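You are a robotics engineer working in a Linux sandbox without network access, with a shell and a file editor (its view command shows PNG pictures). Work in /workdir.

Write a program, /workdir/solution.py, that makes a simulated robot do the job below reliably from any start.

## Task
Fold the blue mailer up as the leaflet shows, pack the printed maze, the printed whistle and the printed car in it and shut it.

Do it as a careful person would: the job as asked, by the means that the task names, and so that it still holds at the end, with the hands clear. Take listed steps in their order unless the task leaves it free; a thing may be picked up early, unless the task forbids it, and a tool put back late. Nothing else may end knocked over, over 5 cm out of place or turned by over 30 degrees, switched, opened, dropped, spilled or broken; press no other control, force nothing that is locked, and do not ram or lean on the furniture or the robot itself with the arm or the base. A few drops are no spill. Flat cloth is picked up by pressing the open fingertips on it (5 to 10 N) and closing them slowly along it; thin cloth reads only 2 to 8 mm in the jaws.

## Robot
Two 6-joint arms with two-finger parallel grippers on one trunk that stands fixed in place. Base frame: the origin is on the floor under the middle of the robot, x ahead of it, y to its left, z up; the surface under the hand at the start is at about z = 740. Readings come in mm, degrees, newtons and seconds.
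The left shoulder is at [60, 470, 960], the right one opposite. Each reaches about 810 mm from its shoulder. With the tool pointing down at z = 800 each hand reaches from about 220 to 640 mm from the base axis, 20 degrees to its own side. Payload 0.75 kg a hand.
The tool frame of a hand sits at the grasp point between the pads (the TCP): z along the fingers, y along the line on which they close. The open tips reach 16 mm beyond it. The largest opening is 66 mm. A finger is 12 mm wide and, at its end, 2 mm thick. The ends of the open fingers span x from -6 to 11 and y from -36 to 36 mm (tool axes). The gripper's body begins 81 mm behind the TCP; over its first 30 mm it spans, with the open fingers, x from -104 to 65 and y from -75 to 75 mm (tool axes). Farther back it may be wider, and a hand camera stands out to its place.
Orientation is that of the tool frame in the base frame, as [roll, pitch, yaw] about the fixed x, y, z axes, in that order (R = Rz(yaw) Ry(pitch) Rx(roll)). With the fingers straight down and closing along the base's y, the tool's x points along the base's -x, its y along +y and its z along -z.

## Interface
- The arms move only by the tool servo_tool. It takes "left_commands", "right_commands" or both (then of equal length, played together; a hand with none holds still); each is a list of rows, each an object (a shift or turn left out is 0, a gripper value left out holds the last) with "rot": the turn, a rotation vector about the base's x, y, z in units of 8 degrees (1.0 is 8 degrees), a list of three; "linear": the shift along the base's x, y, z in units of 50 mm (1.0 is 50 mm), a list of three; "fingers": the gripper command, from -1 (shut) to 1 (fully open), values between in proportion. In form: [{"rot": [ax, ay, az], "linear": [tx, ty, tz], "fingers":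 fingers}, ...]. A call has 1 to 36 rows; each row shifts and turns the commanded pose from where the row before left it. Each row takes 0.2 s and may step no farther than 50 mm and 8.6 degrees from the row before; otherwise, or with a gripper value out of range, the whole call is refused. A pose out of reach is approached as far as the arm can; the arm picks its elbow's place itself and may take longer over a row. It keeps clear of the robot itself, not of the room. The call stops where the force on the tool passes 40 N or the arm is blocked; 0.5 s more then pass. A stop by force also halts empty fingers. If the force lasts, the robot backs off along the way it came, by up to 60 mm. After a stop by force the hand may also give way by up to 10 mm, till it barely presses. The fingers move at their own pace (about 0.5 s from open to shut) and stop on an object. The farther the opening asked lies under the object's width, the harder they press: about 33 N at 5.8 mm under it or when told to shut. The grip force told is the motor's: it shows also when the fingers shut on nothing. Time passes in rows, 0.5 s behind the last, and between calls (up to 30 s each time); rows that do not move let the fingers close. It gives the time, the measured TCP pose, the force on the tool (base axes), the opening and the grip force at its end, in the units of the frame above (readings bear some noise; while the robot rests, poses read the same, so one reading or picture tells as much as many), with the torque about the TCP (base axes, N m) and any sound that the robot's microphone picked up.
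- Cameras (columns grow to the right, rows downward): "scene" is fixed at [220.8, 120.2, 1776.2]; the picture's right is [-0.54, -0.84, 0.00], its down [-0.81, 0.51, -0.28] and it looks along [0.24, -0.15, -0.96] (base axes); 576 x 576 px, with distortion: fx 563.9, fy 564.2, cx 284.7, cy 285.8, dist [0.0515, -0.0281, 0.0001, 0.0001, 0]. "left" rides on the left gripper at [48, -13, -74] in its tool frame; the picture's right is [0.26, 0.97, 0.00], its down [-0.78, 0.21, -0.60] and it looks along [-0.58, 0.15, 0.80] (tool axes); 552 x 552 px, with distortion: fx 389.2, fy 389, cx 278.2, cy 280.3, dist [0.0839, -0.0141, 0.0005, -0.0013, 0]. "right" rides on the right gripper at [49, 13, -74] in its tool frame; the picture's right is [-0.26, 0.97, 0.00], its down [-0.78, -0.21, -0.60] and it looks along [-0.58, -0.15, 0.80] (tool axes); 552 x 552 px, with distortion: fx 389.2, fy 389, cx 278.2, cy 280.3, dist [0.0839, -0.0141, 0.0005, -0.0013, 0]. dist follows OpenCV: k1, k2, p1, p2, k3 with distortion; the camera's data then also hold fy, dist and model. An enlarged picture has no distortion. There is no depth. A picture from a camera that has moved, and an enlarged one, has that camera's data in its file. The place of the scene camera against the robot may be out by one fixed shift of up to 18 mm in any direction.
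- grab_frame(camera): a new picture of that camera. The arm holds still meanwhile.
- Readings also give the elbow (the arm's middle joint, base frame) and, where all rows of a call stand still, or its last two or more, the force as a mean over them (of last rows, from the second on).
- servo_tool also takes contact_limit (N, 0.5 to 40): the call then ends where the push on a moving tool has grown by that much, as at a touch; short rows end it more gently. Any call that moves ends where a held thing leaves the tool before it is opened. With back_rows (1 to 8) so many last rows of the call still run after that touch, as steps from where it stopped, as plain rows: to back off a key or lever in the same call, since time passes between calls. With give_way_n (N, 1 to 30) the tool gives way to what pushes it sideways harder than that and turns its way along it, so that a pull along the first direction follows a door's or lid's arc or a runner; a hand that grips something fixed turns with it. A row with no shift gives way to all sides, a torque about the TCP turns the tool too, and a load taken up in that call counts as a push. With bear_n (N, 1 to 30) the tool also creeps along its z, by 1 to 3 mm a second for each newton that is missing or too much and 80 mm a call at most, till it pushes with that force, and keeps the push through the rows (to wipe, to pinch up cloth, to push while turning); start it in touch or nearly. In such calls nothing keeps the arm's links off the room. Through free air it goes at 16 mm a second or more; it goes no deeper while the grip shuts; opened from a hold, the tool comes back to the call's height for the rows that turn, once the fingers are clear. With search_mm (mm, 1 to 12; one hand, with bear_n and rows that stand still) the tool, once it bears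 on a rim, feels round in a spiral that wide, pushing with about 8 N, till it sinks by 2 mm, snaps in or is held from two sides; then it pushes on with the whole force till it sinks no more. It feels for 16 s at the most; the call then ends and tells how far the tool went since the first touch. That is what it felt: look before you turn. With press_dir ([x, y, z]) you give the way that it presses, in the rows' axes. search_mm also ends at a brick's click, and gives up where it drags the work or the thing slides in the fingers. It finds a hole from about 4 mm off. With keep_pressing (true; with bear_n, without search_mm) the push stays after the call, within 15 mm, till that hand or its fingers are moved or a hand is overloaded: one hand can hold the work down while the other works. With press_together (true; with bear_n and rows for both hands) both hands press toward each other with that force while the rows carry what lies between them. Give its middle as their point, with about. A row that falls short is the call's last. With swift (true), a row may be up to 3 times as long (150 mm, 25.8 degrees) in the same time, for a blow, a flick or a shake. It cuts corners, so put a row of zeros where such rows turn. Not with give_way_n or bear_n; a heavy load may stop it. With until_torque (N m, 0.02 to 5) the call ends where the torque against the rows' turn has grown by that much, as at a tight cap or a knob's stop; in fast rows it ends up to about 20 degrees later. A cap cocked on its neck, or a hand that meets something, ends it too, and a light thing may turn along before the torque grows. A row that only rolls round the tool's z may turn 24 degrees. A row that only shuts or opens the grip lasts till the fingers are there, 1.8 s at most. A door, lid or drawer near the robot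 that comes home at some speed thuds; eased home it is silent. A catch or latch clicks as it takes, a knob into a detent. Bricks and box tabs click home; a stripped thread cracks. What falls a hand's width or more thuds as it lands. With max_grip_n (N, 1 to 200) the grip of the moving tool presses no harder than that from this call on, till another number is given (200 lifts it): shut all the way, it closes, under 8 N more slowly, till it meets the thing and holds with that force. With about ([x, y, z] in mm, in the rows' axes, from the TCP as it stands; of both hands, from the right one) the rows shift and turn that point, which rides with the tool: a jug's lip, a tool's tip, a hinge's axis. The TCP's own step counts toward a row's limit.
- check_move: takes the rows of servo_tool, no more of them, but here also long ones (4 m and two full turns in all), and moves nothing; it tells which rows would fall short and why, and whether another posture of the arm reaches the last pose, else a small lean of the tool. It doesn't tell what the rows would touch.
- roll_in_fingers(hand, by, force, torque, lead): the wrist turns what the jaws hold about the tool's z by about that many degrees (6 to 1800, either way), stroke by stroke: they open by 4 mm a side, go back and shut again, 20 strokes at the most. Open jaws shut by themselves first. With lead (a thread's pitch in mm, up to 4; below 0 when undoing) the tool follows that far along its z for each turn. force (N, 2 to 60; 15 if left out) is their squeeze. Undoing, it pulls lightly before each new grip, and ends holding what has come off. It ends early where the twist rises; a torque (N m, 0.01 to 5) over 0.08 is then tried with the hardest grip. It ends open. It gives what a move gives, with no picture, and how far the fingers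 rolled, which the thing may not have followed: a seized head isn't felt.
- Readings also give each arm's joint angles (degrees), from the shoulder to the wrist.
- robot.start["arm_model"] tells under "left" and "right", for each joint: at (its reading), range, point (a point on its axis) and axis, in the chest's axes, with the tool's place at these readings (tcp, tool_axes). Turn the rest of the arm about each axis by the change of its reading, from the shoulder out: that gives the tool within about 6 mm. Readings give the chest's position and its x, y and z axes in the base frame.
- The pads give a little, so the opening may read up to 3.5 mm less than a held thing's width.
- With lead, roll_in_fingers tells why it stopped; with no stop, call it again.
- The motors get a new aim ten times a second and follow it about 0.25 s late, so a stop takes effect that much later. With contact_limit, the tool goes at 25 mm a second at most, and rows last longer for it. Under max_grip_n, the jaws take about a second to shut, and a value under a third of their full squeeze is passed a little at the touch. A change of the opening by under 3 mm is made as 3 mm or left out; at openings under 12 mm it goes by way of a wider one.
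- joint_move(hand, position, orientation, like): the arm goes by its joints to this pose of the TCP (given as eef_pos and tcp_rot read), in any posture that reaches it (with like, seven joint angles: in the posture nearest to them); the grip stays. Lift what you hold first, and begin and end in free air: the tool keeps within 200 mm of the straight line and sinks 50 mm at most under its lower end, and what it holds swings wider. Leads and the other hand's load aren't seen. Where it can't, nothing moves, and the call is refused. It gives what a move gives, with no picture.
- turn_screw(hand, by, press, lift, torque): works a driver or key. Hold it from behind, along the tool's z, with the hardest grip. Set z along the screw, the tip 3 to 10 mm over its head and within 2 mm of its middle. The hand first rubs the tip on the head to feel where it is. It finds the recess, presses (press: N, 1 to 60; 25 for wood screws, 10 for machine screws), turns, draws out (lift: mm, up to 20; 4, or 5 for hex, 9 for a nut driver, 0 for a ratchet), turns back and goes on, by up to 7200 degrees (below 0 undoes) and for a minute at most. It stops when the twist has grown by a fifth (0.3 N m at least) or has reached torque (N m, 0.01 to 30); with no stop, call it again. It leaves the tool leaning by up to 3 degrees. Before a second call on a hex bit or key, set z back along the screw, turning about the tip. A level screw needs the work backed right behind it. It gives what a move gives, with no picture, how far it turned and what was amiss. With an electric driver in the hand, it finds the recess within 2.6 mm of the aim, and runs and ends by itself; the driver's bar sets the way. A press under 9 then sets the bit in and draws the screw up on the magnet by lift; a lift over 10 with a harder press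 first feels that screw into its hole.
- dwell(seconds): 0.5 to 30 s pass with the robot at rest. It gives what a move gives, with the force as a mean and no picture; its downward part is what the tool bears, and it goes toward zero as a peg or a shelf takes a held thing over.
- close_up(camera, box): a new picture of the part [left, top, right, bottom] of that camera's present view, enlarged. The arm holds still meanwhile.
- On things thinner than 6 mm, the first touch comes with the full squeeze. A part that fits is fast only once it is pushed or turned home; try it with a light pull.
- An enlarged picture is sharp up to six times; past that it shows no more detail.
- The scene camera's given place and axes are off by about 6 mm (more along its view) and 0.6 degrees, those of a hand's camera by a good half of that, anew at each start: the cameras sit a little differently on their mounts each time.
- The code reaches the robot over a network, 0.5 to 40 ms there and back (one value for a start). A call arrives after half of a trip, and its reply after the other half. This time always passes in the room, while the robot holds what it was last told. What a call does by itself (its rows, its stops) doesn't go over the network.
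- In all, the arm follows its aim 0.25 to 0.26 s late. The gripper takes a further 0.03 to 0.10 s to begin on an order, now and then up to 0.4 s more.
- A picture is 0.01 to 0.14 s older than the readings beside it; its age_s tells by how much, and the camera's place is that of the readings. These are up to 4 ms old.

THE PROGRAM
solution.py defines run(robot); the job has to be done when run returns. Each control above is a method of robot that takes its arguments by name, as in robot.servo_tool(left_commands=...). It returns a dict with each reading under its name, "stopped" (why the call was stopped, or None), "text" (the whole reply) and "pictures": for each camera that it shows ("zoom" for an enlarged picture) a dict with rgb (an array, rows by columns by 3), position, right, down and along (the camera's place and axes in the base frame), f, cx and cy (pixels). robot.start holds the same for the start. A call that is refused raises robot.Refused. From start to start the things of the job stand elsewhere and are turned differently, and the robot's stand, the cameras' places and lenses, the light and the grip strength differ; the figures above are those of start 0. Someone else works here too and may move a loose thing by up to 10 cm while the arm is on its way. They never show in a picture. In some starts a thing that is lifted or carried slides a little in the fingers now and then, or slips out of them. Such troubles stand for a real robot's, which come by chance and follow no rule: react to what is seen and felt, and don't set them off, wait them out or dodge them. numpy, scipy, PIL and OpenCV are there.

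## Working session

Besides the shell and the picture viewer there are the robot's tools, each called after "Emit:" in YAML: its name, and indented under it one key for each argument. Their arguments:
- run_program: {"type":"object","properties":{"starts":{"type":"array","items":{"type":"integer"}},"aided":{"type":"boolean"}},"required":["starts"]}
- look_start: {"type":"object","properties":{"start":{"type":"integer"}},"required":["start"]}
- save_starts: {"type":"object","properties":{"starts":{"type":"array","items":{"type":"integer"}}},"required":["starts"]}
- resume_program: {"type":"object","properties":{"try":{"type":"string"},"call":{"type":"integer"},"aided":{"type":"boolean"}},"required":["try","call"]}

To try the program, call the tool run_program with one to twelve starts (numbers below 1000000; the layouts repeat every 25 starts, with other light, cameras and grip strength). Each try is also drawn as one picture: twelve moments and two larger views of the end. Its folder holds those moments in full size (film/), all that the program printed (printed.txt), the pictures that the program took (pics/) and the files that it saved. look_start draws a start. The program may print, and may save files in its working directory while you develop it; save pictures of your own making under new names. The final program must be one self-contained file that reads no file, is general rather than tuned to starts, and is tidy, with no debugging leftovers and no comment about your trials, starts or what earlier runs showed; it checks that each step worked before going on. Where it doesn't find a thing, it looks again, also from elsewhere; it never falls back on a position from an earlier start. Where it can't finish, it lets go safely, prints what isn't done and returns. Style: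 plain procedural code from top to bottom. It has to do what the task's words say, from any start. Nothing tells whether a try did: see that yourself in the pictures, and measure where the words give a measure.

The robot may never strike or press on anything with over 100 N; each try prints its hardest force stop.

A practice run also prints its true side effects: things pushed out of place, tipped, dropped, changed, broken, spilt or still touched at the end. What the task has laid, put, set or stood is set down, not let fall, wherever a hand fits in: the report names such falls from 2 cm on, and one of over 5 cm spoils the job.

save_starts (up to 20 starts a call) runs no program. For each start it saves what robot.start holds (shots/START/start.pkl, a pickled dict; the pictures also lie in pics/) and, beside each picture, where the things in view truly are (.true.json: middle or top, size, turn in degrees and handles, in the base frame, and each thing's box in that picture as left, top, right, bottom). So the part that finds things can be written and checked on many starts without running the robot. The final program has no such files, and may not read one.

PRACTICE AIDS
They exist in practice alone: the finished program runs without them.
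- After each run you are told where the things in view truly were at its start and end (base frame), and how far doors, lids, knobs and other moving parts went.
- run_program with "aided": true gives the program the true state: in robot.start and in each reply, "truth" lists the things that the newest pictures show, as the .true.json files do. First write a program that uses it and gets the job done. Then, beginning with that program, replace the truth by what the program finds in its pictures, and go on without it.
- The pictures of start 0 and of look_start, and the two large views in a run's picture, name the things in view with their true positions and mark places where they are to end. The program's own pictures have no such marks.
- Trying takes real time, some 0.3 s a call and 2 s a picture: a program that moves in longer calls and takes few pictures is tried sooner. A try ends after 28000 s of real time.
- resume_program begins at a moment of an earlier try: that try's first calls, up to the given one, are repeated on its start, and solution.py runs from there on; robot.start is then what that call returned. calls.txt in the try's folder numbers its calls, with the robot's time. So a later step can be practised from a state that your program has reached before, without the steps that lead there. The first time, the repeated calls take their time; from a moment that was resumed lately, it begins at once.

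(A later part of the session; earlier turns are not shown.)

Emit:
run_program:
  starts: [13,14,15,16,17,18,19,20,21,22,23,24]
  aided: true

```text
start 13: the program ran to its end; ended at 1595 s after 668 calls; force stops 2, the hardest at 40 N; side effects: none; picture: runs/080_start13/film.png
truly, at the start (base frame, mm): blue mailer middle [238.0, -60.0, 741.0], turned -107.0 degrees; printed maze middle [374.0, 218.0, 748.0], turned -160.0 degrees; blue mailer inside top [242.0, -61.0, 743.0], turned -107.0 degrees; printed whistle middle [515.0, 20.0, 748.0], turned -36.0 degrees; printed car middle [468.0, 289.0, 749.0], turned 177.0 degrees; transfer tape middle [235.0, 280.0, 750.0], turned -99.0 degrees; blue mailer left inner wall middle [294.0, 129.0, 741.0], turned to 0.0 degrees (shut 90.0, open 0.0); blue mailer back wall middle [326.0, -86.0, 741.0], turned to -0.0 degrees (shut 90.0, open 0.0); blue mailer left wall top middle [284.0, 95.0, 741.0], turned to 0.0 degrees (shut 90.0, open 0.0); tape tray middle [655.0, 280.0, 754.0], turned 168.0 degrees; blue mailer right back ear middle [292.0, -197.0, 741.0], turned to 0.0 degrees (shut 90.0, open 0.0); blue mailer right outer wall middle [202.0, -181.0, 741.0], turned to -0.0 degrees (shut 90.0, open 0.0); blue mailer lid middle [412.0, -111.0, 741.0], turned to -0.0 degrees (shut 90.0, open 0.0); blue mailer front wall middle [151.0, -34.0, 741.0], turned to 0.0 degrees (shut 90.0, open 0.0); blue mailer left back ear middle [358.0, 26.0, 741.0], turned to 0.0 degrees (shut 90.0, open 0.0); blue mailer right wall top middle [192.0, -215.0, 741.0], turned to 0.0 degrees (shut 90.0, open 0.0)
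truly, at the end (base frame, mm): blue mailer middle [392.0, -11.0, 741.0], turned -89.0 degrees; printed maze middle [409.0, -9.0, 751.0], turned -179.0 degrees; blue mailer inside top [396.0, -10.0, 743.0], turned -89.0 degrees; printed whistle middle [408.0, 41.0, 751.0], turned -20.0 degrees; printed car middle [409.0, -61.0, 752.0], turned -179.0 degrees; transfer tape middle [235.0, 280.0, 750.0], turned -99.0 degrees; blue mailer right wall top middle [394.0, -101.0, 807.0], turned to 81.4 degrees (shut 90.0, open 0.0); blue mailer right outer wall middle [394.0, -104.0, 774.0], turned to 89.6 degrees (shut 90.0, open 0.0); blue mailer right inner wall middle [394.0, -97.0, 776.0], turned to 97.9 degrees (shut 90.0, open 0.0); blue mailer left wall top middle [390.0, 80.0, 807.0], turned to 80.6 degrees (shut 90.0, open 0.0); blue mailer right lid wing middle [395.0, -89.0, 780.0], turned to 97.5 degrees (shut 90.0, open 0.0); blue mailer left outer wall middle [390.0, 83.0, 774.0], turned to 89.7 degrees (shut 90.0, open 0.0); blue mailer left front ear middle [357.0, 79.0, 773.0], turned to 89.6 degrees (shut 90.0, open 0.0); blue mailer left inner wall middle [391.0, 76.0, 776.0], turned to 98.6 degrees (shut 90.0, open 0.0); blue mailer left lid wing middle [391.0, 69.0, 780.0], turned to 96.0 degrees (shut 90.0, open 0.0); blue mailer lid middle [393.0, -11.0, 804.0], turned to 91.1 degrees (shut 90.0, open 0.0)
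truly, parts that move: blue mailer left inner wall turns from 90 (shut) to 0 (open) degrees: 0 at the start, 0 to 109.2 on the way, 98.6 at the end; blue mailer back wall turns from 90 (shut) to 0 (open) degrees: -0 at the start, -0.1 to 139.6 on the way, 91.1 at the end; blue mailer left wall top turns from 90 (shut) to 0 (open) degrees: 0 at the start, -0.4 to 99.4 on the way, 80.6 at the end; blue mailer right back ear turns from 90 (shut) to 0 (open) degrees: 0 at the start, -24.1 to 152.2 on the way, 89.5 at the end; blue mailer right outer wall turns from 90 (shut) to 0 (open) degrees: -0 at the start, -0.1 to 90.4 on the way, 89.6 at the end; blue mailer lid turns from 90 (shut) to 0 (open) degrees: -0 at the start, -4 to 91.2 on the way, 91.1 at the end; blue mailer front wall turns from 90 (shut) to 0 (open) degrees: 0 at the start, 0 to 148.8 on the way, 89.3 at the end; blue mailer left back ear turns from 90 (shut) to 0 (open) degrees: 0 at the start, -24.1 to 155 on the way, 89.6 at the end
ok

start 14: the program ran to its end; ended at 1527 s after 645 calls; force stops 1, the hardest at 47 N; side effects: none; picture: runs/080_start14/film.png
truly, at the start (base frame, mm): blue mailer middle [301.0, -44.0, 741.0], turned -58.0 degrees; printed maze middle [458.0, 281.0, 748.0], turned 153.0 degrees; blue mailer inside top [304.0, -42.0, 743.0], turned -58.0 degrees; printed whistle middle [576.0, 109.0, 748.0], turned -70.0 degrees; printed car middle [580.0, 188.0, 749.0], turned -157.0 degrees; transfer tape middle [285.0, 230.0, 750.0], turned -99.0 degrees; blue mailer front wall middle [223.0, -92.0, 741.0], turned to 0.0 degrees (shut 90.0, open 0.0); blue mailer left lid wing middle [399.0, 142.0, 741.0], turned to 0.0 degrees (shut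 90.0, open 0.0); blue mailer right front ear middle [285.0, -191.0, 741.0], turned to -0.0 degrees (shut 90.0, open 0.0); blue mailer right outer wall middle [367.0, -151.0, 741.0], turned to -0.0 degrees (shut 90.0, open 0.0); blue mailer back wall middle [378.0, 4.0, 741.0], turned to -0.0 degrees (shut 90.0, open 0.0); blue mailer left front ear middle [163.0, 7.0, 741.0], turned to -0.0 degrees (shut 90.0, open 0.0); blue mailer left outer wall middle [234.0, 63.0, 741.0], turned to -0.0 degrees (shut 90.0, open 0.0); blue mailer right wall top middle [386.0, -182.0, 741.0], turned to 0.0 degrees (shut 90.0, open 0.0); blue mailer right back ear middle [438.0, -96.0, 741.0], turned to 0.0 degrees (shut 90.0, open 0.0); blue mailer left wall top middle [215.0, 93.0, 741.0], turned to 0.0 degrees (shut 90.0, open 0.0)
truly, at the end (base frame, mm): blue mailer middle [397.0, -20.0, 741.0], turned -91.0 degrees; printed maze middle [414.0, -17.0, 751.0], turned 90.0 degrees; blue mailer inside top [401.0, -21.0, 743.0], turned -91.0 degrees; printed whistle middle [419.0, 31.0, 751.0], turned -16.0 degrees; printed car middle [412.0, -74.0, 752.0], turned 180.0 degrees; transfer tape middle [285.0, 230.0, 750.0], turned -99.0 degrees; blue mailer right wall top middle [395.0, -111.0, 807.0], turned to 81.6 degrees (shut 90.0, open 0.0); blue mailer right outer wall middle [395.0, -114.0, 774.0], turned to 89.6 degrees (shut 90.0, open 0.0); blue mailer right inner wall middle [395.0, -107.0, 776.0], turned to 97.7 degrees (shut 90.0, open 0.0); blue mailer right lid wing middle [396.0, -99.0, 780.0], turned to 98.2 degrees (shut 90.0, open 0.0); blue mailer left wall top middle [399.0, 70.0, 807.0], turned to 81.3 degrees (shut 90.0, open 0.0); blue mailer left outer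 wall middle [399.0, 73.0, 774.0], turned to 89.6 degrees (shut 90.0, open 0.0); blue mailer left front ear middle [366.0, 70.0, 773.0], turned to 89.5 degrees (shut 90.0, open 0.0); blue mailer left inner wall middle [399.0, 66.0, 776.0], turned to 98.0 degrees (shut 90.0, open 0.0); blue mailer left lid wing middle [399.0, 59.0, 780.0], turned to 95.7 degrees (shut 90.0, open 0.0); blue mailer lid middle [397.0, -20.0, 804.0], turned to 91.2 degrees (shut 90.0, open 0.0)
truly, parts that move: blue mailer front wall turns from 90 (shut) to 0 (open) degrees: 0 at the start, 0 to 148.8 on the way, 89.3 at the end; blue mailer left lid wing turns from 90 (shut) to 0 (open) degrees: 0 at the start, 0 to 160 on the way, 95.7 at the end; blue mailer right front ear turns from 90 (shut) to 0 (open) degrees: -0 at the start, -29.5 to 150 on the way, 89.5 at the end; blue mailer right outer wall turns from 90 (shut) to 0 (open) degrees: -0 at the start, -0.1 to 90.4 on the way, 89.6 at the end; blue mailer back wall turns from 90 (shut) to 0 (open) degrees: -0 at the start, -0.1 to 139.5 on the way, 91.1 at the end; blue mailer left front ear turns from 90 (shut) to 0 (open) degrees: -0 at the start, -29.5 to 151.1 on the way, 89.5 at the end; blue mailer left outer wall turns from 90 (shut) to 0 (open) degrees: -0 at the start, -0.2 to 90.4 on the way, 89.6 at the end; blue mailer right wall top turns from 90 (shut) to 0 (open) degrees: 0 at the start, -0.3 to 99.4 on the way, 81.6 at the end
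ok

start 15: the program ran to its end; ended at 1220 s after 527 calls; force stops 2, the hardest at 45 N; side effects: order box is still touched; picture: runs/080_start15/film.png
truly, at the start (base frame, mm): blue mailer middle [304.0, -137.0, 741.0], turned -89.0 degrees; printed maze middle [382.0, 263.0, 748.0], turned -157.0 degrees; blue mailer inside top [308.0, -137.0, 743.0], turned -89.0 degrees; printed whistle middle [569.0, 77.0, 748.0], turned -37.0 degrees; printed car middle [356.0, 168.0, 749.0], turned -134.0 degrees; blue mailer back wall middle [395.0, -136.0, 741.0], turned to -0.0 degrees (shut 90.0, open 0.0); blue mailer lid middle [485.0, -134.0, 741.0], turned to -0.0 degrees (shut 90.0, open 0.0); blue mailer left back ear middle [392.0, -20.0, 741.0], turned to 0.0 degrees (shut 90.0, open 0.0); blue mailer left lid wing middle [484.0, -28.0, 741.0], turned to 0.0 degrees (shut 90.0, open 0.0); blue mailer right back ear middle [396.0, -252.0, 741.0], turned to 0.0 degrees (shut 90.0, open 0.0); blue mailer right lid wing middle [487.0, -241.0, 741.0], turned to 0.0 degrees (shut 90.0, open 0.0); blue mailer left outer wall middle [302.0, -11.0, 741.0], turned to -0.0 degrees (shut 90.0, open 0.0); blue mailer tuck flap middle [571.0, -133.0, 741.0], turned to -0.0 degrees (shut 90.0, open 0.0); blue mailer right outer wall middle [306.0, -263.0, 741.0], turned to -0.0 degrees (shut 90.0, open 0.0); blue mailer left wall top middle [301.0, 25.0, 741.0], turned to 0.0 degrees (shut 90.0, open 0.0); blue mailer front wall middle [213.0, -139.0, 741.0], turned to 0.0 degrees (shut 90.0, open 0.0)
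truly, at the end (base frame, mm): blue mailer middle [391.0, -101.0, 741.0], turned -89.0 degrees; printed maze middle [526.0, 268.0, 748.0], turned -155.0 degrees; blue mailer inside top [395.0, -101.0, 743.0], turned -89.0 degrees; printed whistle middle [545.0, 350.0, 748.0], turned 10.0 degrees; printed car middle [449.0, 349.0, 749.0], turned -156.0 degrees; blue mailer right front ear middle [357.0, -191.0, 775.0], turned to 91.2 degrees (shut 90.0, open 0.0); blue mailer front wall middle [329.0, -102.0, 774.0], turned to 84.6 degrees (shut 90.0, open 0.0); blue mailer right outer wall middle [393.0, -227.0, 742.0], turned to 0.8 degrees (shut 90.0, open 0.0); blue mailer right back ear middle [428.0, -189.0, 775.0], turned to 91.4 degrees (shut 90.0, open 0.0); blue mailer right wall top middle [394.0, -263.0, 742.0], turned to 0.2 degrees (shut 90.0, open 0.0); blue mailer back wall middle [453.0, -100.0, 774.0], turned to 84.2 degrees (shut 90.0, open 0.0); blue mailer left front ear middle [354.0, -11.0, 775.0], turned to 88.8 degrees (shut 90.0, open 0.0); blue mailer left inner wall middle [389.0, 1.0, 809.0], turned to 66.8 degrees (shut 90.0, open 0.0); blue mailer left wall top middle [389.0, 32.0, 796.0], turned to 44.3 degrees (shut 90.0, open 0.0); blue mailer right inner wall middle [394.0, -298.0, 743.0], turned to 0.0 degrees (shut 90.0, open 0.0); blue mailer right lid wing middle [454.0, -204.0, 865.0], turned to 23.4 degrees (shut 90.0, open 0.0)
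truly, parts that move: blue mailer back wall turns from 90 (shut) to 0 (open) degrees: -0 at the start, -0.1 to 139.6 on the way, 84.2 at the end; blue mailer lid turns from 90 (shut) to 0 (open) degrees: -0 at the start, -1.3 to 7.7 on the way, 0.4 at the end; blue mailer left back ear turns from 90 (shut) to 0 (open) degrees: 0 at the start, -23.5 to 154.5 on the way, 88.5 at the end; blue mailer left lid wing turns from 90 (shut) to 0 (open) degrees: 0 at the start, 0 to 3.1 on the way, 1 at the end; blue mailer right back ear turns from 90 (shut) to 0 (open) degrees: 0 at the start, -23.5 to 153.8 on the way, 91.4 at the end; blue mailer right lid wing turns from 90 (shut) to 0 (open) degrees: 0 at the start, 0 to 58.6 on the way, 23.4 at the end; blue mailer left outer wall turns from 90 (shut) to 0 (open) degrees: -0 at the start, -0.2 to 90.4 on the way, 51.9 at the end; blue mailer tuck flap turns from 90 (shut) to 0 (open) degrees: -0 at the start, -0 to 0.2 on the way, 0.1 at the end
Not done: the tabs of the left side did not click home

start 16: the program ran to its end; ended at 1448 s after 596 calls; force stops 0; side effects: none; picture: runs/080_start16/film.png
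truly, at the start (base frame, mm): blue mailer middle [300.0, -108.0, 741.0], turned -109.0 degrees; printed maze middle [412.0, 267.0, 748.0], turned 175.0 degrees; blue mailer inside top [303.0, -109.0, 743.0], turned -109.0 degrees; printed whistle middle [535.0, 63.0, 748.0], turned -101.0 degrees; printed car middle [570.0, 200.0, 749.0], turned -147.0 degrees; blue mailer back wall middle [386.0, -137.0, 741.0], turned to -0.0 degrees (shut 90.0, open 0.0); blue mailer right back ear middle [348.0, -247.0, 741.0], turned to 0.0 degrees (shut 90.0, open 0.0); blue mailer right outer wall middle [259.0, -227.0, 741.0], turned to -0.0 degrees (shut 90.0, open 0.0); blue mailer front wall middle [213.0, -78.0, 741.0], turned to 0.0 degrees (shut 90.0, open 0.0); blue mailer right wall top middle [248.0, -261.0, 741.0], turned to 0.0 degrees (shut 90.0, open 0.0); blue mailer lid middle [471.0, -166.0, 741.0], turned to -0.0 degrees (shut 90.0, open 0.0); blue mailer left back ear middle [422.0, -27.0, 741.0], turned to 0.0 degrees (shut 90.0, open 0.0); blue mailer left outer wall middle [340.0, 12.0, 741.0], turned to -0.0 degrees (shut 90.0, open 0.0); blue mailer right front ear middle [177.0, -189.0, 741.0], turned to -0.0 degrees (shut 90.0, open 0.0); blue mailer right lid wing middle [438.0, -267.0, 741.0], turned to 0.0 degrees (shut 90.0, open 0.0); blue mailer left front ear middle [252.0, 31.0, 741.0], turned to -0.0 degrees (shut 90.0, open 0.0)
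truly, at the end (base frame, mm): blue mailer middle [391.0, -11.0, 741.0], turned -89.0 degrees; printed maze middle [407.0, -12.0, 751.0], turned -179.0 degrees; blue mailer inside top [395.0, -11.0, 743.0], turned -89.0 degrees; printed whistle middle [400.0, 45.0, 751.0], turned 165.0 degrees; printed car middle [403.0, -63.0, 752.0], turned -178.0 degrees; transfer tape middle [285.0, 230.0, 750.0], turned -99.0 degrees; blue mailer right wall top middle [392.0, -102.0, 807.0], turned to 81.3 degrees (shut 90.0, open 0.0); blue mailer right outer wall middle [392.0, -105.0, 774.0], turned to 89.6 degrees (shut 90.0, open 0.0); blue mailer right inner wall middle [392.0, -98.0, 776.0], turned to 98.0 degrees (shut 90.0, open 0.0); blue mailer left wall top middle [390.0, 79.0, 807.0], turned to 84.9 degrees (shut 90.0, open 0.0); blue mailer right lid wing middle [393.0, -92.0, 780.0], turned to 93.4 degrees (shut 90.0, open 0.0); blue mailer left outer wall middle [390.0, 82.0, 774.0], turned to 89.6 degrees (shut 90.0, open 0.0); blue mailer left front ear middle [357.0, 78.0, 773.0], turned to 89.5 degrees (shut 90.0, open 0.0); blue mailer left inner wall middle [390.0, 75.0, 775.0], turned to 94.4 degrees (shut 90.0, open 0.0); blue mailer left lid wing middle [391.0, 67.0, 780.0], turned to 97.6 degrees (shut 90.0, open 0.0); blue mailer lid middle [391.0, -11.0, 804.0], turned to 91.2 degrees (shut 90.0, open 0.0)
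truly, parts that move: blue mailer back wall turns from 90 (shut) to 0 (open) degrees: -0 at the start, -0.1 to 139.5 on the way, 91.1 at the end; blue mailer right back ear turns from 90 (shut) to 0 (open) degrees: 0 at the start, -23.1 to 149.1 on the way, 89.5 at the end; blue mailer right outer wall turns from 90 (shut) to 0 (open) degrees: -0 at the start, -0.1 to 90.4 on the way, 89.6 at the end; blue mailer front wall turns from 90 (shut) to 0 (open) degrees: 0 at the start, 0 to 148.2 on the way, 89.3 at the end; blue mailer right wall top turns from 90 (shut) to 0 (open) degrees: 0 at the start, 0 to 99.3 on the way, 81.3 at the end; blue mailer lid turns from 90 (shut) to 0 (open) degrees: -0 at the start, -3.7 to 91.2 on the way, 91.2 at the end; blue mailer left back ear turns from 90 (shut) to 0 (open) degrees: 0 at the start, -23.1 to 152.9 on the way, 89.5 at the end; blue mailer left outer wall turns from 90 (shut) to 0 (open) degrees: -0 at the start, -0.1 to 90.4 on the way, 89.6 at the end
ok

start 17: the program ran to its end; ended at 1536 s after 653 calls; force stops 1, the hardest at 40 N; side effects: camp tape was pushed out of place; order box left roll is still touched; picture: runs/080_start17/film.png
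truly, at the start (base frame, mm): blue mailer middle [312.0, -73.0, 741.0], turned -123.0 degrees; printed maze middle [355.0, 224.0, 748.0], turned 174.0 degrees; blue mailer inside top [316.0, -75.0, 743.0], turned -123.0 degrees; printed whistle middle [561.0, 127.0, 748.0], turned -91.0 degrees; printed car middle [494.0, 166.0, 749.0], turned -137.0 degrees; blue mailer back wall middle [389.0, -123.0, 741.0], turned to -0.0 degrees (shut 90.0, open 0.0); blue mailer left outer wall middle [381.0, 33.0, 741.0], turned to -0.0 degrees (shut 90.0, open 0.0); blue mailer left back ear middle [451.0, -25.0, 741.0], turned to 0.0 degrees (shut 90.0, open 0.0); blue mailer front wall middle [236.0, -23.0, 741.0], turned to 0.0 degrees (shut 90.0, open 0.0); blue mailer left wall top middle [401.0, 63.0, 741.0], turned to 0.0 degrees (shut 90.0, open 0.0); blue mailer left front ear middle [300.0, 74.0, 741.0], turned to -0.0 degrees (shut 90.0, open 0.0); blue mailer right outer wall middle [243.0, -178.0, 741.0], turned to -0.0 degrees (shut 90.0, open 0.0); blue mailer right back ear middle [324.0, -219.0, 741.0], turned to 0.0 degrees (shut 90.0, open 0.0); blue mailer lid middle [464.0, -172.0, 741.0], turned to -0.0 degrees (shut 90.0, open 0.0); blue mailer left inner wall middle [420.0, 92.0, 741.0], turned to 0.0 degrees (shut 90.0, open 0.0); blue mailer left lid wing middle [523.0, -83.0, 741.0], turned to 0.0 degrees (shut 90.0, open 0.0)
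truly, at the end (base frame, mm): blue mailer middle [361.0, 339.0, 815.0], turned -91.0 degrees; printed maze middle [384.0, 311.0, 796.0], turned 173.0 degrees; printed whistle middle [389.0, 329.0, 818.0], turned -28.0 degrees; printed car middle [376.0, 290.0, 768.0], turned 173.0 degrees; blue mailer left wall top middle [362.0, 342.0, 926.0], turned to 88.7 degrees (shut 90.0, open 0.0); blue mailer left lid wing middle [363.0, 356.0, 901.0], turned to 97.1 degrees (shut 90.0, open 0.0); blue mailer left outer wall middle [362.0, 370.0, 909.0], turned to 89.6 degrees (shut 90.0, open 0.0); blue mailer left inner wall middle [362.0, 365.0, 904.0], turned to 90.7 degrees (shut 90.0, open 0.0); blue mailer left front ear middle [329.0, 370.0, 906.0], turned to 89.5 degrees (shut 90.0, open 0.0); blue mailer lid middle [361.0, 289.0, 853.0], turned to 91.1 degrees (shut 90.0, open 0.0); blue mailer tuck flap middle [305.0, 315.0, 835.0], turned to 88.5 degrees (shut 90.0, open 0.0); blue mailer front wall middle [302.0, 314.0, 835.0], turned to 89.3 degrees (shut 90.0, open 0.0); blue mailer back wall middle [419.0, 312.0, 835.0], turned to 91.0 degrees (shut 90.0, open 0.0); blue mailer right lid wing middle [360.0, 259.0, 774.0], turned to 91.7 degrees (shut 90.0, open 0.0); blue mailer right wall top middle [359.0, 232.0, 783.0], turned to 86.8 degrees (shut 90.0, open 0.0); blue mailer right inner wall middle [360.0, 260.0, 767.0], turned to 92.6 degrees (shut 90.0, open 0.0)
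truly, parts that move: blue mailer back wall turns from 90 (shut) to 0 (open) degrees: -0 at the start, -0.1 to 92.3 on the way, 91 at the end; blue mailer left outer wall turns from 90 (shut) to 0 (open) degrees: -0 at the start, -0.2 to 90.4 on the way, 89.6 at the end; blue mailer left back ear turns from 90 (shut) to 0 (open) degrees: 0 at the start, -22.4 to 151.3 on the way, 89.5 at the end; blue mailer front wall turns from 90 (shut) to 0 (open) degrees: 0 at the start, 0 to 147.6 on the way, 89.3 at the end; blue mailer left wall top turns from 90 (shut) to 0 (open) degrees: 0 at the start, -0.6 to 97.8 on the way, 88.7 at the end; blue mailer left front ear turns from 90 (shut) to 0 (open) degrees: -0 at the start, -26.9 to 149.5 on the way, 89.5 at the end; blue mailer right outer wall turns from 90 (shut) to 0 (open) degrees: -0 at the start, -0.1 to 90.4 on the way, 89.6 at the end; blue mailer right back ear turns from 90 (shut) to 0 (open) degrees: 0 at the start, -22.4 to 152.7 on the way, 89.5 at the end
ok

start 18: the program ran to its end; ended at 310 s after 130 calls; force stops 0; side effects: none; picture: runs/080_start18/film.png
truly, at the start (base frame, mm): blue mailer middle [328.0, -47.0, 741.0], turned -56.0 degrees; printed maze middle [327.0, 223.0, 748.0], turned -163.0 degrees; blue mailer inside top [332.0, -45.0, 743.0], turned -56.0 degrees; printed whistle middle [565.0, 237.0, 748.0], turned -79.0 degrees; printed car middle [494.0, 227.0, 749.0], turned 174.0 degrees; transfer tape middle [285.0, 330.0, 750.0], turned -99.0 degrees; blue mailer left lid wing middle [421.0, 142.0, 741.0], turned to 0.0 degrees (shut 90.0, open 0.0); blue mailer front wall middle [253.0, -98.0, 741.0], turned to 0.0 degrees (shut 90.0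, open 0.0); blue mailer left front ear middle [189.0, -1.0, 741.0], turned to -0.0 degrees (shut 90.0, open 0.0); blue mailer left outer wall middle [258.0, 58.0, 741.0], turned to -0.0 degrees (shut 90.0, open 0.0); blue mailer tuck flap middle [551.0, 102.0, 741.0], turned to -0.0 degrees (shut 90.0, open 0.0); blue mailer left back ear middle [339.0, 100.0, 741.0], turned to 0.0 degrees (shut 90.0, open 0.0); blue mailer back wall middle [405.0, 4.0, 741.0], turned to -0.0 degrees (shut 90.0, open 0.0); blue mailer left wall top middle [238.0, 87.0, 741.0], turned to 0.0 degrees (shut 90.0, open 0.0); blue mailer right front ear middle [318.0, -194.0, 741.0], turned to -0.0 degrees (shut 90.0, open 0.0); blue mailer lid middle [479.0, 54.0, 741.0], turned to -0.0 degrees (shut 90.0, open 0.0)
truly, at the end (base frame, mm): blue mailer middle [328.0, -47.0, 741.0], turned -56.0 degrees; blue mailer inside top [332.0, -45.0, 743.0], turned -56.0 degrees; blue mailer right front ear middle [318.0, -194.0, 741.0], turned to -0.0 degrees (shut 90.0, open 0.0); blue mailer right inner wall middle [438.0, -211.0, 741.0], turned to 0.0 degrees (shut 90.0, open 0.0); blue mailer right wall top middle [418.0, -182.0, 741.0], turned to 0.0 degrees (shut 90.0, open 0.0); blue mailer right outer wall middle [399.0, -152.0, 741.0], turned to -0.0 degrees (shut 90.0, open 0.0); blue mailer left lid wing middle [421.0, 142.0, 741.0], turned to 0.0 degrees (shut 90.0, open 0.0); blue mailer left back ear middle [339.0, 100.0, 741.0], turned to 0.0 degrees (shut 90.0, open 0.0); blue mailer front wall middle [253.0, -98.0, 741.0], turned to 0.0 degrees (shut 90.0, open 0.0); blue mailer left inner wall middle [219.0, 117.0, 741.0], turned to 0.0 degrees (shut 90.0, open 0.0); blue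 mailer right back ear middle [468.0, -93.0, 741.0], turned to 0.0 degrees (shut 90.0, open 0.0); blue mailer left wall top middle [238.0, 87.0, 741.0], turned to 0.0 degrees (shut 90.0, open 0.0); blue mailer left outer wall middle [258.0, 58.0, 741.0], turned to -0.0 degrees (shut 90.0, open 0.0); blue mailer tuck flap middle [551.0, 102.0, 741.0], turned to -0.0 degrees (shut 90.0, open 0.0); blue mailer lid middle [479.0, 54.0, 741.0], turned to -0.0 degrees (shut 90.0, open 0.0); blue mailer back wall middle [405.0, 4.0, 741.0], turned to -0.0 degrees (shut 90.0, open 0.0)
truly, parts that move: blue mailer left lid wing turns from 90 (shut) to 0 (open) degrees: 0 at the start, 0 to 0 on the way, 0 at the end; blue mailer front wall turns from 90 (shut) to 0 (open) degrees: 0 at the start, 0 to 0 on the way, 0 at the end; blue mailer left front ear turns from 90 (shut) to 0 (open) degrees: -0 at the start, -0 to -0 on the way, -0 at the end; blue mailer left outer wall turns from 90 (shut) to 0 (open) degrees: -0 at the start, -0 to -0 on the way, -0 at the end; blue mailer tuck flap turns from 90 (shut) to 0 (open) degrees: -0 at the start, -0 to -0 on the way, -0 at the end; blue mailer left back ear turns from 90 (shut) to 0 (open) degrees: 0 at the start, 0 to 0 on the way, 0 at the end; blue mailer back wall turns from 90 (shut) to 0 (open) degrees: -0 at the start, -0 to -0 on the way, -0 at the end; blue mailer left wall top turns from 90 (shut) to 0 (open) degrees: 0 at the start, 0 to 0 on the way, 0 at the end
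Not done: the arms could not be calibrated

start 19: the program ran to its end; ended at 1266 s after 547 calls; force stops 3, the hardest at 45 N; side effects: none; picture: runs/080_start19/film.png
truly, at the start (base frame, mm): blue mailer middle [338.0, -56.0, 741.0], turned -121.0 degrees; printed maze middle [452.0, 262.0, 748.0], turned 177.0 degrees; blue mailer inside top [341.0, -58.0, 743.0], turned -121.0 degrees; printed whistle middle [570.0, 56.0, 748.0], turned -108.0 degrees; printed car middle [566.0, 221.0, 749.0], turned 163.0 degrees; transfer tape middle [285.0, 230.0, 750.0], turned -99.0 degrees; blue mailer left inner wall middle [438.0, 114.0, 741.0], turned to 0.0 degrees (shut 90.0, open 0.0); blue mailer left front ear middle [319.0, 90.0, 741.0], turned to -0.0 degrees (shut 90.0, open 0.0); blue mailer left wall top middle [420.0, 84.0, 741.0], turned to 0.0 degrees (shut 90.0, open 0.0); blue mailer front wall middle [259.0, -9.0, 741.0], turned to 0.0 degrees (shut 90.0, open 0.0); blue mailer left outer wall middle [402.0, 53.0, 741.0], turned to -0.0 degrees (shut 90.0, open 0.0); blue mailer right front ear middle [201.0, -110.0, 741.0], turned to -0.0 degrees (shut 90.0, open 0.0); blue mailer right outer wall middle [274.0, -164.0, 741.0], turned to -0.0 degrees (shut 90.0, open 0.0); blue mailer right wall top middle [255.0, -195.0, 741.0], turned to 0.0 degrees (shut 90.0, open 0.0); blue mailer back wall middle [417.0, -102.0, 741.0], turned to -0.0 degrees (shut 90.0, open 0.0); blue mailer right back ear middle [356.0, -202.0, 741.0], turned to 0.0 degrees (shut 90.0, open 0.0)
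truly, at the end (base frame, mm): blue mailer middle [406.0, -102.0, 741.0], turned -88.0 degrees; printed maze middle [369.0, 353.0, 748.0], turned -154.0 degrees; blue mailer inside top [410.0, -102.0, 743.0], turned -88.0 degrees; printed whistle middle [546.0, 356.0, 748.0], turned 10.0 degrees; printed car middle [450.0, 356.0, 749.0], turned -153.0 degrees; blue mailer left inner wall middle [402.0, 2.0, 811.0], turned to 73.6 degrees (shut 90.0, open 0.0); blue mailer left wall top middle [402.0, 31.0, 796.0], turned to 33.5 degrees (shut 90.0, open 0.0); blue mailer left front ear middle [369.0, -13.0, 774.0], turned to 89.4 degrees (shut 90.0, open 0.0); blue mailer right lid wing middle [469.0, -205.0, 865.0], turned to 24.3 degrees (shut 90.0, open 0.0); blue mailer left outer wall middle [402.0, 11.0, 767.0], turned to 51.8 degrees (shut 90.0, open 0.0); blue mailer left lid wing middle [472.0, 6.0, 864.0], turned to 1.0 degrees (shut 90.0, open 0.0); blue mailer right inner wall middle [412.0, -300.0, 742.0], turned to -0.0 degrees (shut 90.0, open 0.0); blue mailer front wall middle [345.0, -104.0, 774.0], turned to 87.2 degrees (shut 90.0, open 0.0); blue mailer right wall top middle [411.0, -264.0, 742.0], turned to 0.1 degrees (shut 90.0, open 0.0); blue mailer right front ear middle [374.0, -194.0, 774.0], turned to 88.2 degrees (shut 90.0, open 0.0); blue mailer right outer wall middle [410.0, -228.0, 742.0], turned to 0.4 degrees (shut 90.0, open 0.0)
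truly, parts that move: blue mailer left inner wall turns from 90 (shut) to 0 (open) degrees: 0 at the start, 0 to 124.2 on the way, 73.6 at the end; blue mailer left front ear turns from 90 (shut) to 0 (open) degrees: -0 at the start, -28.8 to 151.4 on the way, 89.4 at the end; blue mailer left wall top turns from 90 (shut) to 0 (open) degrees: 0 at the start, -0.4 to 59.8 on the way, 33.5 at the end; blue mailer front wall turns from 90 (shut) to 0 (open) degrees: 0 at the start, 0 to 148.7 on the way, 87.2 at the end; blue mailer left outer wall turns from 90 (shut) to 0 (open) degrees: -0 at the start, -0.2 to 90.4 on the way, 51.8 at the end; blue mailer right front ear turns from 90 (shut) to 0 (open) degrees: -0 at the start, -28.8 to 149.2 on the way, 88.2 at the end; blue mailer right outer wall turns from 90 (shut) to 0 (open) degrees: -0 at the start, -0 to 2.5 on the way, 0.4 at the end; blue mailer right wall top turns from 90 (shut) to 0 (open) degrees: 0 at the start, 0 to 0.5 on the way, 0.1 at the end
Not done: the tabs of the left side did not click home

start 20: the program ran to its end; ended at 1601 s after 683 calls; force stops 0; side effects: none; picture: runs/080_start20/film.png
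truly, at the start (base frame, mm): blue mailer middle [309.0, -36.0, 741.0], turned -117.0 degrees; printed maze middle [335.0, 259.0, 748.0], turned -142.0 degrees; blue mailer inside top [312.0, -38.0, 743.0], turned -117.0 degrees; printed whistle middle [612.0, 132.0, 748.0], turned -71.0 degrees; printed car middle [461.0, 242.0, 749.0], turned -177.0 degrees; blue mailer left inner wall middle [398.0, 139.0, 741.0], turned to 0.0 degrees (shut 90.0, open 0.0); transfer tape middle [235.0, 280.0, 750.0], turned -99.0 degrees; blue mailer left wall top middle [382.0, 108.0, 741.0], turned to 0.0 degrees (shut 90.0, open 0.0); blue mailer left outer wall middle [366.0, 76.0, 741.0], turned to -0.0 degrees (shut 90.0, open 0.0); blue mailer left front ear middle [281.0, 108.0, 741.0], turned to -0.0 degrees (shut 90.0, open 0.0); blue mailer front wall middle [227.0, 5.0, 741.0], turned to 0.0 degrees (shut 90.0, open 0.0); blue mailer right outer wall middle [252.0, -149.0, 741.0], turned to -0.0 degrees (shut 90.0, open 0.0); blue mailer back wall middle [391.0, -78.0, 741.0], turned to -0.0 degrees (shut 90.0, open 0.0); blue mailer right front ear middle [176.0, -99.0, 741.0], turned to -0.0 degrees (shut 90.0, open 0.0); blue mailer right wall top middle [236.0, -181.0, 741.0], turned to 0.0 degrees (shut 90.0, open 0.0); blue mailer right back ear middle [337.0, -181.0, 741.0], turned to 0.0 degrees (shut 90.0, open 0.0)
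truly, at the end (base frame, mm): blue mailer middle [396.0, -15.0, 741.0], turned -89.0 degrees; printed maze middle [411.0, -14.0, 751.0], turned -178.0 degrees; blue mailer inside top [400.0, -15.0, 743.0], turned -89.0 degrees; printed whistle middle [415.0, 34.0, 751.0], turned -16.0 degrees; printed car middle [409.0, -66.0, 752.0], turned -178.0 degrees; transfer tape middle [235.0, 280.0, 750.0], turned -99.0 degrees; blue mailer right wall top middle [399.0, -105.0, 807.0], turned to 81.5 degrees (shut 90.0, open 0.0); blue mailer right outer wall middle [399.0, -108.0, 774.0], turned to 89.6 degrees (shut 90.0, open 0.0); blue mailer right inner wall middle [399.0, -101.0, 776.0], turned to 97.8 degrees (shut 90.0, open 0.0); blue mailer right lid wing middle [399.0, -95.0, 780.0], turned to 93.7 degrees (shut 90.0, open 0.0); blue mailer left wall top middle [394.0, 75.0, 807.0], turned to 88.8 degrees (shut 90.0, open 0.0); blue mailer left outer wall middle [394.0, 78.0, 774.0], turned to 89.6 degrees (shut 90.0, open 0.0); blue mailer left front ear middle [361.0, 74.0, 773.0], turned to 89.5 degrees (shut 90.0, open 0.0); blue mailer left lid wing middle [395.0, 64.0, 780.0], turned to 97.2 degrees (shut 90.0, open 0.0); blue mailer lid middle [397.0, -15.0, 804.0], turned to 91.2 degrees (shut 90.0, open 0.0); tape tray middle [655.0, 280.0, 754.0], turned 168.0 degrees
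truly, parts that move: blue mailer left inner wall turns from 90 (shut) to 0 (open) degrees: 0 at the start, -0.1 to 109.5 on the way, 90.6 at the end; blue mailer left wall top turns from 90 (shut) to 0 (open) degrees: 0 at the start, -0.3 to 99.1 on the way, 88.8 at the end; blue mailer left outer wall turns from 90 (shut) to 0 (open) degrees: -0 at the start, -0.2 to 90.4 on the way, 89.6 at the end; blue mailer left front ear turns from 90 (shut) to 0 (open) degrees: -0 at the start, -33 to 150.4 on the way, 89.5 at the end; blue mailer front wall turns from 90 (shut) to 0 (open) degrees: 0 at the start, 0 to 149.6 on the way, 89.3 at the end; blue mailer right outer wall turns from 90 (shut) to 0 (open) degrees: -0 at the start, -0.1 to 90.4 on the way, 89.6 at the end; blue mailer back wall turns from 90 (shut) to 0 (open) degrees: -0 at the start, -0.1 to 140 on the way, 91.1 at the end; blue mailer right front ear turns from 90 (shut) to 0 (open) degrees: -0 at the start, -33 to 155.3 on the way, 89.5 at the end
ok

start 21: the program ran to its end; ended at 1540 s after 655 calls; force stops 1, the hardest at 40 N; side effects: camp tape was pushed out of place; order box left roll is still touched; picture: runs/080_start21/film.png
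truly, at the start (base frame, mm): blue mailer middle [345.0, -199.0, 741.0], turned -68.0 degrees; printed maze middle [426.0, 280.0, 748.0], turned -150.0 degrees; blue mailer inside top [349.0, -198.0, 743.0], turned -68.0 degrees; printed whistle middle [535.0, 118.0, 748.0], turned -75.0 degrees; printed car middle [519.0, 197.0, 749.0], turned 172.0 degrees; blue mailer front wall middle [260.0, -233.0, 741.0], turned to 0.0 degrees (shut 90.0, open 0.0); blue mailer left outer wall middle [298.0, -82.0, 741.0], turned to -0.0 degrees (shut 90.0, open 0.0); blue mailer left front ear middle [218.0, -125.0, 741.0], turned to -0.0 degrees (shut 90.0, open 0.0); blue mailer back wall middle [430.0, -165.0, 741.0], turned to -0.0 degrees (shut 90.0, open 0.0); blue mailer left inner wall middle [272.0, -16.0, 741.0], turned to 0.0 degrees (shut 90.0, open 0.0); transfer tape middle [285.0, 230.0, 750.0], turned -99.0 degrees; blue mailer left wall top middle [285.0, -49.0, 741.0], turned to 0.0 degrees (shut 90.0, open 0.0); blue mailer left back ear middle [386.0, -58.0, 741.0], turned to 0.0 degrees (shut 90.0, open 0.0); blue mailer right outer wall middle [391.0, -316.0, 741.0], turned to -0.0 degrees (shut 90.0, open 0.0); blue mailer right front ear middle [304.0, -341.0, 741.0], turned to -0.0 degrees (shut 90.0, open 0.0); blue mailer right back ear middle [472.0, -274.0, 741.0], turned to 0.0 degrees (shut 90.0, open 0.0)
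truly, at the end (base frame, mm): blue mailer middle [360.0, 342.0, 818.0], turned -91.0 degrees; printed maze middle [380.0, 316.0, 798.0], turned 174.0 degrees; printed whistle middle [373.0, 338.0, 829.0], turned 171.0 degrees; printed car middle [375.0, 296.0, 768.0], turned 174.0 degrees; blue mailer left wall top middle [361.0, 339.0, 929.0], turned to 89.7 degrees (shut 90.0, open 0.0); blue mailer left outer wall middle [361.0, 368.0, 914.0], turned to 89.6 degrees (shut 90.0, open 0.0); blue mailer left lid wing middle [362.0, 355.0, 906.0], turned to 95.7 degrees (shut 90.0, open 0.0); blue mailer left inner wall middle [361.0, 364.0, 908.0], turned to 89.6 degrees (shut 90.0, open 0.0); blue mailer lid middle [361.0, 290.0, 853.0], turned to 91.4 degrees (shut 90.0, open 0.0); blue mailer tuck flap middle [304.0, 317.0, 836.0], turned to 88.2 degrees (shut 90.0, open 0.0); blue mailer front wall middle [301.0, 316.0, 836.0], turned to 89.4 degrees (shut 90.0, open 0.0); blue mailer back wall middle [419.0, 315.0, 836.0], turned to 90.8 degrees (shut 90.0, open 0.0); blue mailer right lid wing middle [361.0, 264.0, 772.0], turned to 91.4 degrees (shut 90.0, open 0.0); blue mailer right wall top middle [359.0, 237.0, 780.0], turned to 80.6 degrees (shut 90.0, open 0.0); blue mailer right inner wall middle [360.0, 265.0, 766.0], turned to 98.7 degrees (shut 90.0, open 0.0); blue mailer right outer wall middle [360.0, 263.0, 759.0], turned to 89.6 degrees (shut 90.0, open 0.0)
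truly, parts that move: blue mailer front wall turns from 90 (shut) to 0 (open) degrees: 0 at the start, 0 to 149.2 on the way, 89.4 at the end; blue mailer left outer wall turns from 90 (shut) to 0 (open) degrees: -0 at the start, -0.2 to 90.4 on the way, 89.6 at the end; blue mailer left front ear turns from 90 (shut) to 0 (open) degrees: -0 at the start, -31.5 to 152 on the way, 89.5 at the end; blue mailer back wall turns from 90 (shut) to 0 (open) degrees: -0 at the start, -0.1 to 139.6 on the way, 90.8 at the end; blue mailer left inner wall turns from 90 (shut) to 0 (open) degrees: 0 at the start, 0 to 109.5 on the way, 89.6 at the end; blue mailer left wall top turns from 90 (shut) to 0 (open) degrees: 0 at the start, -0.3 to 99.3 on the way, 89.7 at the end; blue mailer left back ear turns from 90 (shut) to 0 (open) degrees: 0 at the start, -24.6 to 153.4 on the way, 89.5 at the end; blue mailer right outer wall turns from 90 (shut) to 0 (open) degrees: -0 at the start, -0.1 to 90.4 on the way, 89.6 at the end
ok

start 22: the program ran to its end; ended at 1586 s after 677 calls; force stops 1, the hardest at 40 N; side effects: camp tape was pushed out of place; order box left roll is still touched; picture: runs/080_start22/film.png
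truly, at the start (base frame, mm): blue mailer middle [337.0, -72.0, 741.0], turned -121.0 degrees; printed maze middle [371.0, 252.0, 748.0], turned 164.0 degrees; blue mailer inside top [341.0, -74.0, 743.0], turned -121.0 degrees; printed whistle middle [568.0, 46.0, 748.0], turned -62.0 degrees; printed car middle [549.0, 184.0, 749.0], turned -132.0 degrees; transfer tape middle [285.0, 230.0, 750.0], turned -99.0 degrees; blue mailer back wall middle [416.0, -120.0, 741.0], turned to -0.0 degrees (shut 90.0, open 0.0); blue mailer right outer wall middle [272.0, -180.0, 741.0], turned to -0.0 degrees (shut 90.0, open 0.0); blue mailer right back ear middle [355.0, -218.0, 741.0], turned to 0.0 degrees (shut 90.0, open 0.0); blue mailer left inner wall middle [439.0, 97.0, 741.0], turned to 0.0 degrees (shut 90.0, open 0.0); blue mailer front wall middle [259.0, -25.0, 741.0], turned to 0.0 degrees (shut 90.0, open 0.0); blue mailer right wall top middle [254.0, -211.0, 741.0], turned to 0.0 degrees (shut 90.0, open 0.0); blue mailer right front ear middle [200.0, -126.0, 741.0], turned to -0.0 degrees (shut 90.0, open 0.0); blue mailer left wall top middle [421.0, 66.0, 741.0], turned to 0.0 degrees (shut 90.0, open 0.0); blue mailer left front ear middle [320.0, 74.0, 741.0], turned to -0.0 degrees (shut 90.0, open 0.0); blue mailer left outer wall middle [402.0, 36.0, 741.0], turned to -0.0 degrees (shut 90.0, open 0.0)
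truly, at the end (base frame, mm): blue mailer middle [367.0, 334.0, 814.0], turned -92.0 degrees; printed maze middle [392.0, 306.0, 796.0], turned 173.0 degrees; printed whistle middle [395.0, 324.0, 818.0], turned -27.0 degrees; printed car middle [385.0, 284.0, 768.0], turned 173.0 degrees; blue mailer left wall top middle [368.0, 340.0, 925.0], turned to 90.5 degrees (shut 90.0, open 0.0); blue mailer left lid wing middle [369.0, 354.0, 901.0], turned to 96.3 degrees (shut 90.0, open 0.0); blue mailer left outer wall middle [369.0, 367.0, 908.0], turned to 89.6 degrees (shut 90.0, open 0.0); blue mailer left inner wall middle [369.0, 363.0, 902.0], turned to 88.9 degrees (shut 90.0, open 0.0); blue mailer left front ear middle [336.0, 367.0, 905.0], turned to 89.5 degrees (shut 90.0, open 0.0); blue mailer lid middle [366.0, 285.0, 854.0], turned to 91.1 degrees (shut 90.0, open 0.0); blue mailer tuck flap middle [310.0, 311.0, 835.0], turned to 88.5 degrees (shut 90.0, open 0.0); blue mailer front wall middle [307.0, 311.0, 835.0], turned to 89.3 degrees (shut 90.0, open 0.0); blue mailer back wall middle [425.0, 307.0, 834.0], turned to 91.0 degrees (shut 90.0, open 0.0); blue mailer right lid wing middle [365.0, 253.0, 775.0], turned to 91.5 degrees (shut 90.0, open 0.0); blue mailer right wall top middle [364.0, 227.0, 785.0], turned to 80.4 degrees (shut 90.0, open 0.0); blue mailer right inner wall middle [364.0, 254.0, 768.0], turned to 98.9 degrees (shut 90.0, open 0.0)
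truly, parts that move: blue mailer back wall turns from 90 (shut) to 0 (open) degrees: -0 at the start, -0.1 to 139.7 on the way, 91 at the end; blue mailer right outer wall turns from 90 (shut) to 0 (open) degrees: -0 at the start, -0.1 to 90.4 on the way, 89.6 at the end; blue mailer right back ear turns from 90 (shut) to 0 (open) degrees: 0 at the start, -24.9 to 154.1 on the way, 89.5 at the end; blue mailer left inner wall turns from 90 (shut) to 0 (open) degrees: 0 at the start, 0 to 109.4 on the way, 88.9 at the end; blue mailer front wall turns from 90 (shut) to 0 (open) degrees: 0 at the start, 0 to 148.1 on the way, 89.3 at the end; blue mailer right wall top turns from 90 (shut) to 0 (open) degrees: 0 at the start, -0.3 to 99.5 on the way, 80.4 at the end; blue mailer right front ear turns from 90 (shut) to 0 (open) degrees: -0 at the start, -27.8 to 149.2 on the way, 89.5 at the end; blue mailer left wall top turns from 90 (shut) to 0 (open) degrees: 0 at the start, -0.3 to 98.9 on the way, 90.5 at the end
ok

start 23: the program ran to its end; ended at 1561 s after 657 calls; force stops 0; side effects: camp tape was pushed out of place; order box left roll is still touched; picture: runs/080_start23/film.png
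truly, at the start (base frame, mm): blue mailer middle [344.0, -55.0, 741.0], turned -123.0 degrees; printed maze middle [359.0, 212.0, 748.0], turned -176.0 degrees; blue mailer inside top [347.0, -57.0, 743.0], turned -123.0 degrees; printed whistle middle [579.0, 118.0, 748.0], turned -101.0 degrees; printed car middle [450.0, 233.0, 749.0], turned -173.0 degrees; blue mailer back wall middle [421.0, -106.0, 741.0], turned to -0.0 degrees (shut 90.0, open 0.0); transfer tape middle [285.0, 230.0, 750.0], turned -99.0 degrees; blue mailer front wall middle [268.0, -5.0, 741.0], turned to 0.0 degrees (shut 90.0, open 0.0); blue mailer right outer wall middle [275.0, -160.0, 741.0], turned to -0.0 degrees (shut 90.0, open 0.0); blue mailer right back ear middle [355.0, -202.0, 741.0], turned to 0.0 degrees (shut 90.0, open 0.0); blue mailer left front ear middle [333.0, 92.0, 741.0], turned to -0.0 degrees (shut 90.0, open 0.0); blue mailer right front ear middle [205.0, -102.0, 741.0], turned to -0.0 degrees (shut 90.0, open 0.0); blue mailer right wall top middle [255.0, -190.0, 741.0], turned to 0.0 degrees (shut 90.0, open 0.0); blue mailer left outer wall middle [414.0, 50.0, 741.0], turned to -0.0 degrees (shut 90.0, open 0.0); blue mailer left inner wall middle [453.0, 109.0, 741.0], turned to 0.0 degrees (shut 90.0, open 0.0); blue mailer left back ear middle [483.0, -8.0, 741.0], turned to 0.0 degrees (shut 90.0, open 0.0)
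truly, at the end (base frame, mm): blue mailer middle [360.0, 344.0, 819.0], turned -91.0 degrees; printed maze middle [381.0, 318.0, 797.0], turned 176.0 degrees; printed whistle middle [373.0, 338.0, 827.0], turned 176.0 degrees; printed car middle [376.0, 297.0, 768.0], turned 176.0 degrees; blue mailer left wall top middle [360.0, 341.0, 930.0], turned to 90.7 degrees (shut 90.0, open 0.0); blue mailer left outer wall middle [360.0, 369.0, 914.0], turned to 89.6 degrees (shut 90.0, open 0.0); blue mailer left lid wing middle [361.0, 357.0, 906.0], turned to 95.7 degrees (shut 90.0, open 0.0); blue mailer left inner wall middle [360.0, 365.0, 909.0], turned to 88.7 degrees (shut 90.0, open 0.0); blue mailer lid middle [360.0, 292.0, 854.0], turned to 91.3 degrees (shut 90.0, open 0.0); blue mailer tuck flap middle [303.0, 319.0, 836.0], turned to 88.3 degrees (shut 90.0, open 0.0); blue mailer front wall middle [300.0, 318.0, 837.0], turned to 89.4 degrees (shut 90.0, open 0.0); blue mailer back wall middle [418.0, 317.0, 836.0], turned to 90.9 degrees (shut 90.0, open 0.0); blue mailer right lid wing middle [360.0, 267.0, 772.0], turned to 89.6 degrees (shut 90.0, open 0.0); blue mailer right wall top middle [358.0, 240.0, 780.0], turned to 81.3 degrees (shut 90.0, open 0.0); blue mailer right inner wall middle [359.0, 268.0, 766.0], turned to 98.0 degrees (shut 90.0, open 0.0); blue mailer right outer wall middle [358.0, 265.0, 759.0], turned to 89.6 degrees (shut 90.0, open 0.0)
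truly, parts that move: blue mailer back wall turns from 90 (shut) to 0 (open) degrees: -0 at the start, -0.1 to 139.3 on the way, 90.9 at the end; blue mailer front wall turns from 90 (shut) to 0 (open) degrees: 0 at the start, 0 to 148.4 on the way, 89.4 at the end; blue mailer right outer wall turns from 90 (shut) to 0 (open) degrees: -0 at the start, -0.1 to 90.4 on the way, 89.6 at the end; blue mailer right back ear turns from 90 (shut) to 0 (open) degrees: 0 at the start, -22 to 154.9 on the way, 89.5 at the end; blue mailer left front ear turns from 90 (shut) to 0 (open) degrees: -0 at the start, -27.8 to 154.3 on the way, 89.5 at the end; blue mailer right front ear turns from 90 (shut) to 0 (open) degrees: -0 at the start, -27.8 to 151.2 on the way, 89.5 at the end; blue mailer right wall top turns from 90 (shut) to 0 (open) degrees: 0 at the start, 0 to 99.5 on the way, 81.3 at the end; blue mailer left outer wall turns from 90 (shut) to 0 (open) degrees: -0 at the start, -0.2 to 90.4 on the way, 89.6 at the end
ok

start 24: the program ran to its end; ended at 1472 s after 603 calls; force stops 0; side effects: none; picture: runs/080_start24/film.png
truly, at the start (base frame, mm): blue mailer middle [328.0, -103.0, 741.0], turned -77.0 degrees; printed maze middle [382.0, 199.0, 748.0], turned -179.0 degrees; blue mailer inside top [331.0, -102.0, 743.0], turned -77.0 degrees; printed whistle middle [546.0, 121.0, 748.0], turned -108.0 degrees; printed car middle [480.0, 216.0, 749.0], turned 171.0 degrees; blue mailer front wall middle [239.0, -124.0, 741.0], turned to 0.0 degrees (shut 90.0, open 0.0); blue mailer left front ear middle [213.0, -11.0, 741.0], turned to -0.0 degrees (shut 90.0, open 0.0); blue mailer left outer wall middle [299.0, 19.0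, 741.0], turned to -0.0 degrees (shut 90.0, open 0.0); transfer tape middle [285.0, 230.0, 750.0], turned -99.0 degrees; blue mailer left wall top middle [291.0, 54.0, 741.0], turned to 0.0 degrees (shut 90.0, open 0.0); blue mailer left inner wall middle [283.0, 89.0, 741.0], turned to 0.0 degrees (shut 90.0, open 0.0); blue mailer back wall middle [417.0, -82.0, 741.0], turned to -0.0 degrees (shut 90.0, open 0.0); blue mailer left back ear middle [389.0, 30.0, 741.0], turned to 0.0 degrees (shut 90.0, open 0.0); blue mailer right front ear middle [266.0, -237.0, 741.0], turned to -0.0 degrees (shut 90.0, open 0.0); blue mailer right outer wall middle [356.0, -226.0, 741.0], turned to -0.0 degrees (shut 90.0, open 0.0); blue mailer right wall top middle [364.0, -261.0, 741.0], turned to 0.0 degrees (shut 90.0, open 0.0)
truly, at the end (base frame, mm): blue mailer middle [396.0, -18.0, 741.0], turned -90.0 degrees; printed maze middle [413.0, -19.0, 751.0], turned 180.0 degrees; blue mailer inside top [400.0, -18.0, 743.0], turned -90.0 degrees; printed whistle middle [405.0, 38.0, 751.0], turned 167.0 degrees; printed car middle [408.0, -70.0, 752.0], turned -178.0 degrees; transfer tape middle [285.0, 230.0, 750.0], turned -99.0 degrees; blue mailer right wall top middle [396.0, -108.0, 807.0], turned to 81.8 degrees (shut 90.0, open 0.0); blue mailer right outer wall middle [396.0, -112.0, 774.0], turned to 89.6 degrees (shut 90.0, open 0.0); blue mailer right inner wall middle [396.0, -104.0, 775.0], turned to 97.5 degrees (shut 90.0, open 0.0); blue mailer right lid wing middle [397.0, -97.0, 780.0], turned to 97.5 degrees (shut 90.0, open 0.0); blue mailer left wall top middle [395.0, 72.0, 807.0], turned to 81.4 degrees (shut 90.0, open 0.0); blue mailer left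 outer wall middle [395.0, 75.0, 774.0], turned to 89.6 degrees (shut 90.0, open 0.0); blue mailer left front ear middle [362.0, 72.0, 773.0], turned to 89.5 degrees (shut 90.0, open 0.0); blue mailer left inner wall middle [395.0, 68.0, 776.0], turned to 97.9 degrees (shut 90.0, open 0.0); blue mailer left lid wing middle [396.0, 62.0, 780.0], turned to 94.5 degrees (shut 90.0, open 0.0); blue mailer lid middle [396.0, -18.0, 804.0], turned to 91.2 degrees (shut 90.0, open 0.0)
truly, parts that move: blue mailer front wall turns from 90 (shut) to 0 (open) degrees: 0 at the start, 0 to 149.3 on the way, 89.3 at the end; blue mailer left front ear turns from 90 (shut) to 0 (open) degrees: -0 at the start, -31.6 to 149.5 on the way, 89.5 at the end; blue mailer left outer wall turns from 90 (shut) to 0 (open) degrees: -0 at the start, -0.2 to 90.5 on the way, 89.6 at the end; blue mailer left wall top turns from 90 (shut) to 0 (open) degrees: 0 at the start, -0.4 to 98.9 on the way, 81.4 at the end; blue mailer left inner wall turns from 90 (shut) to 0 (open) degrees: 0 at the start, 0 to 110.5 on the way, 97.9 at the end; blue mailer back wall turns from 90 (shut) to 0 (open) degrees: -0 at the start, -0.1 to 139.9 on the way, 91.1 at the end; blue mailer left back ear turns from 90 (shut) to 0 (open) degrees: 0 at the start, -26.8 to 155.4 on the way, 89.6 at the end; blue mailer right front ear turns from 90 (shut) to 0 (open) degrees: -0 at the start, -31.6 to 153.8 on the way, 89.5 at the end
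ok
```

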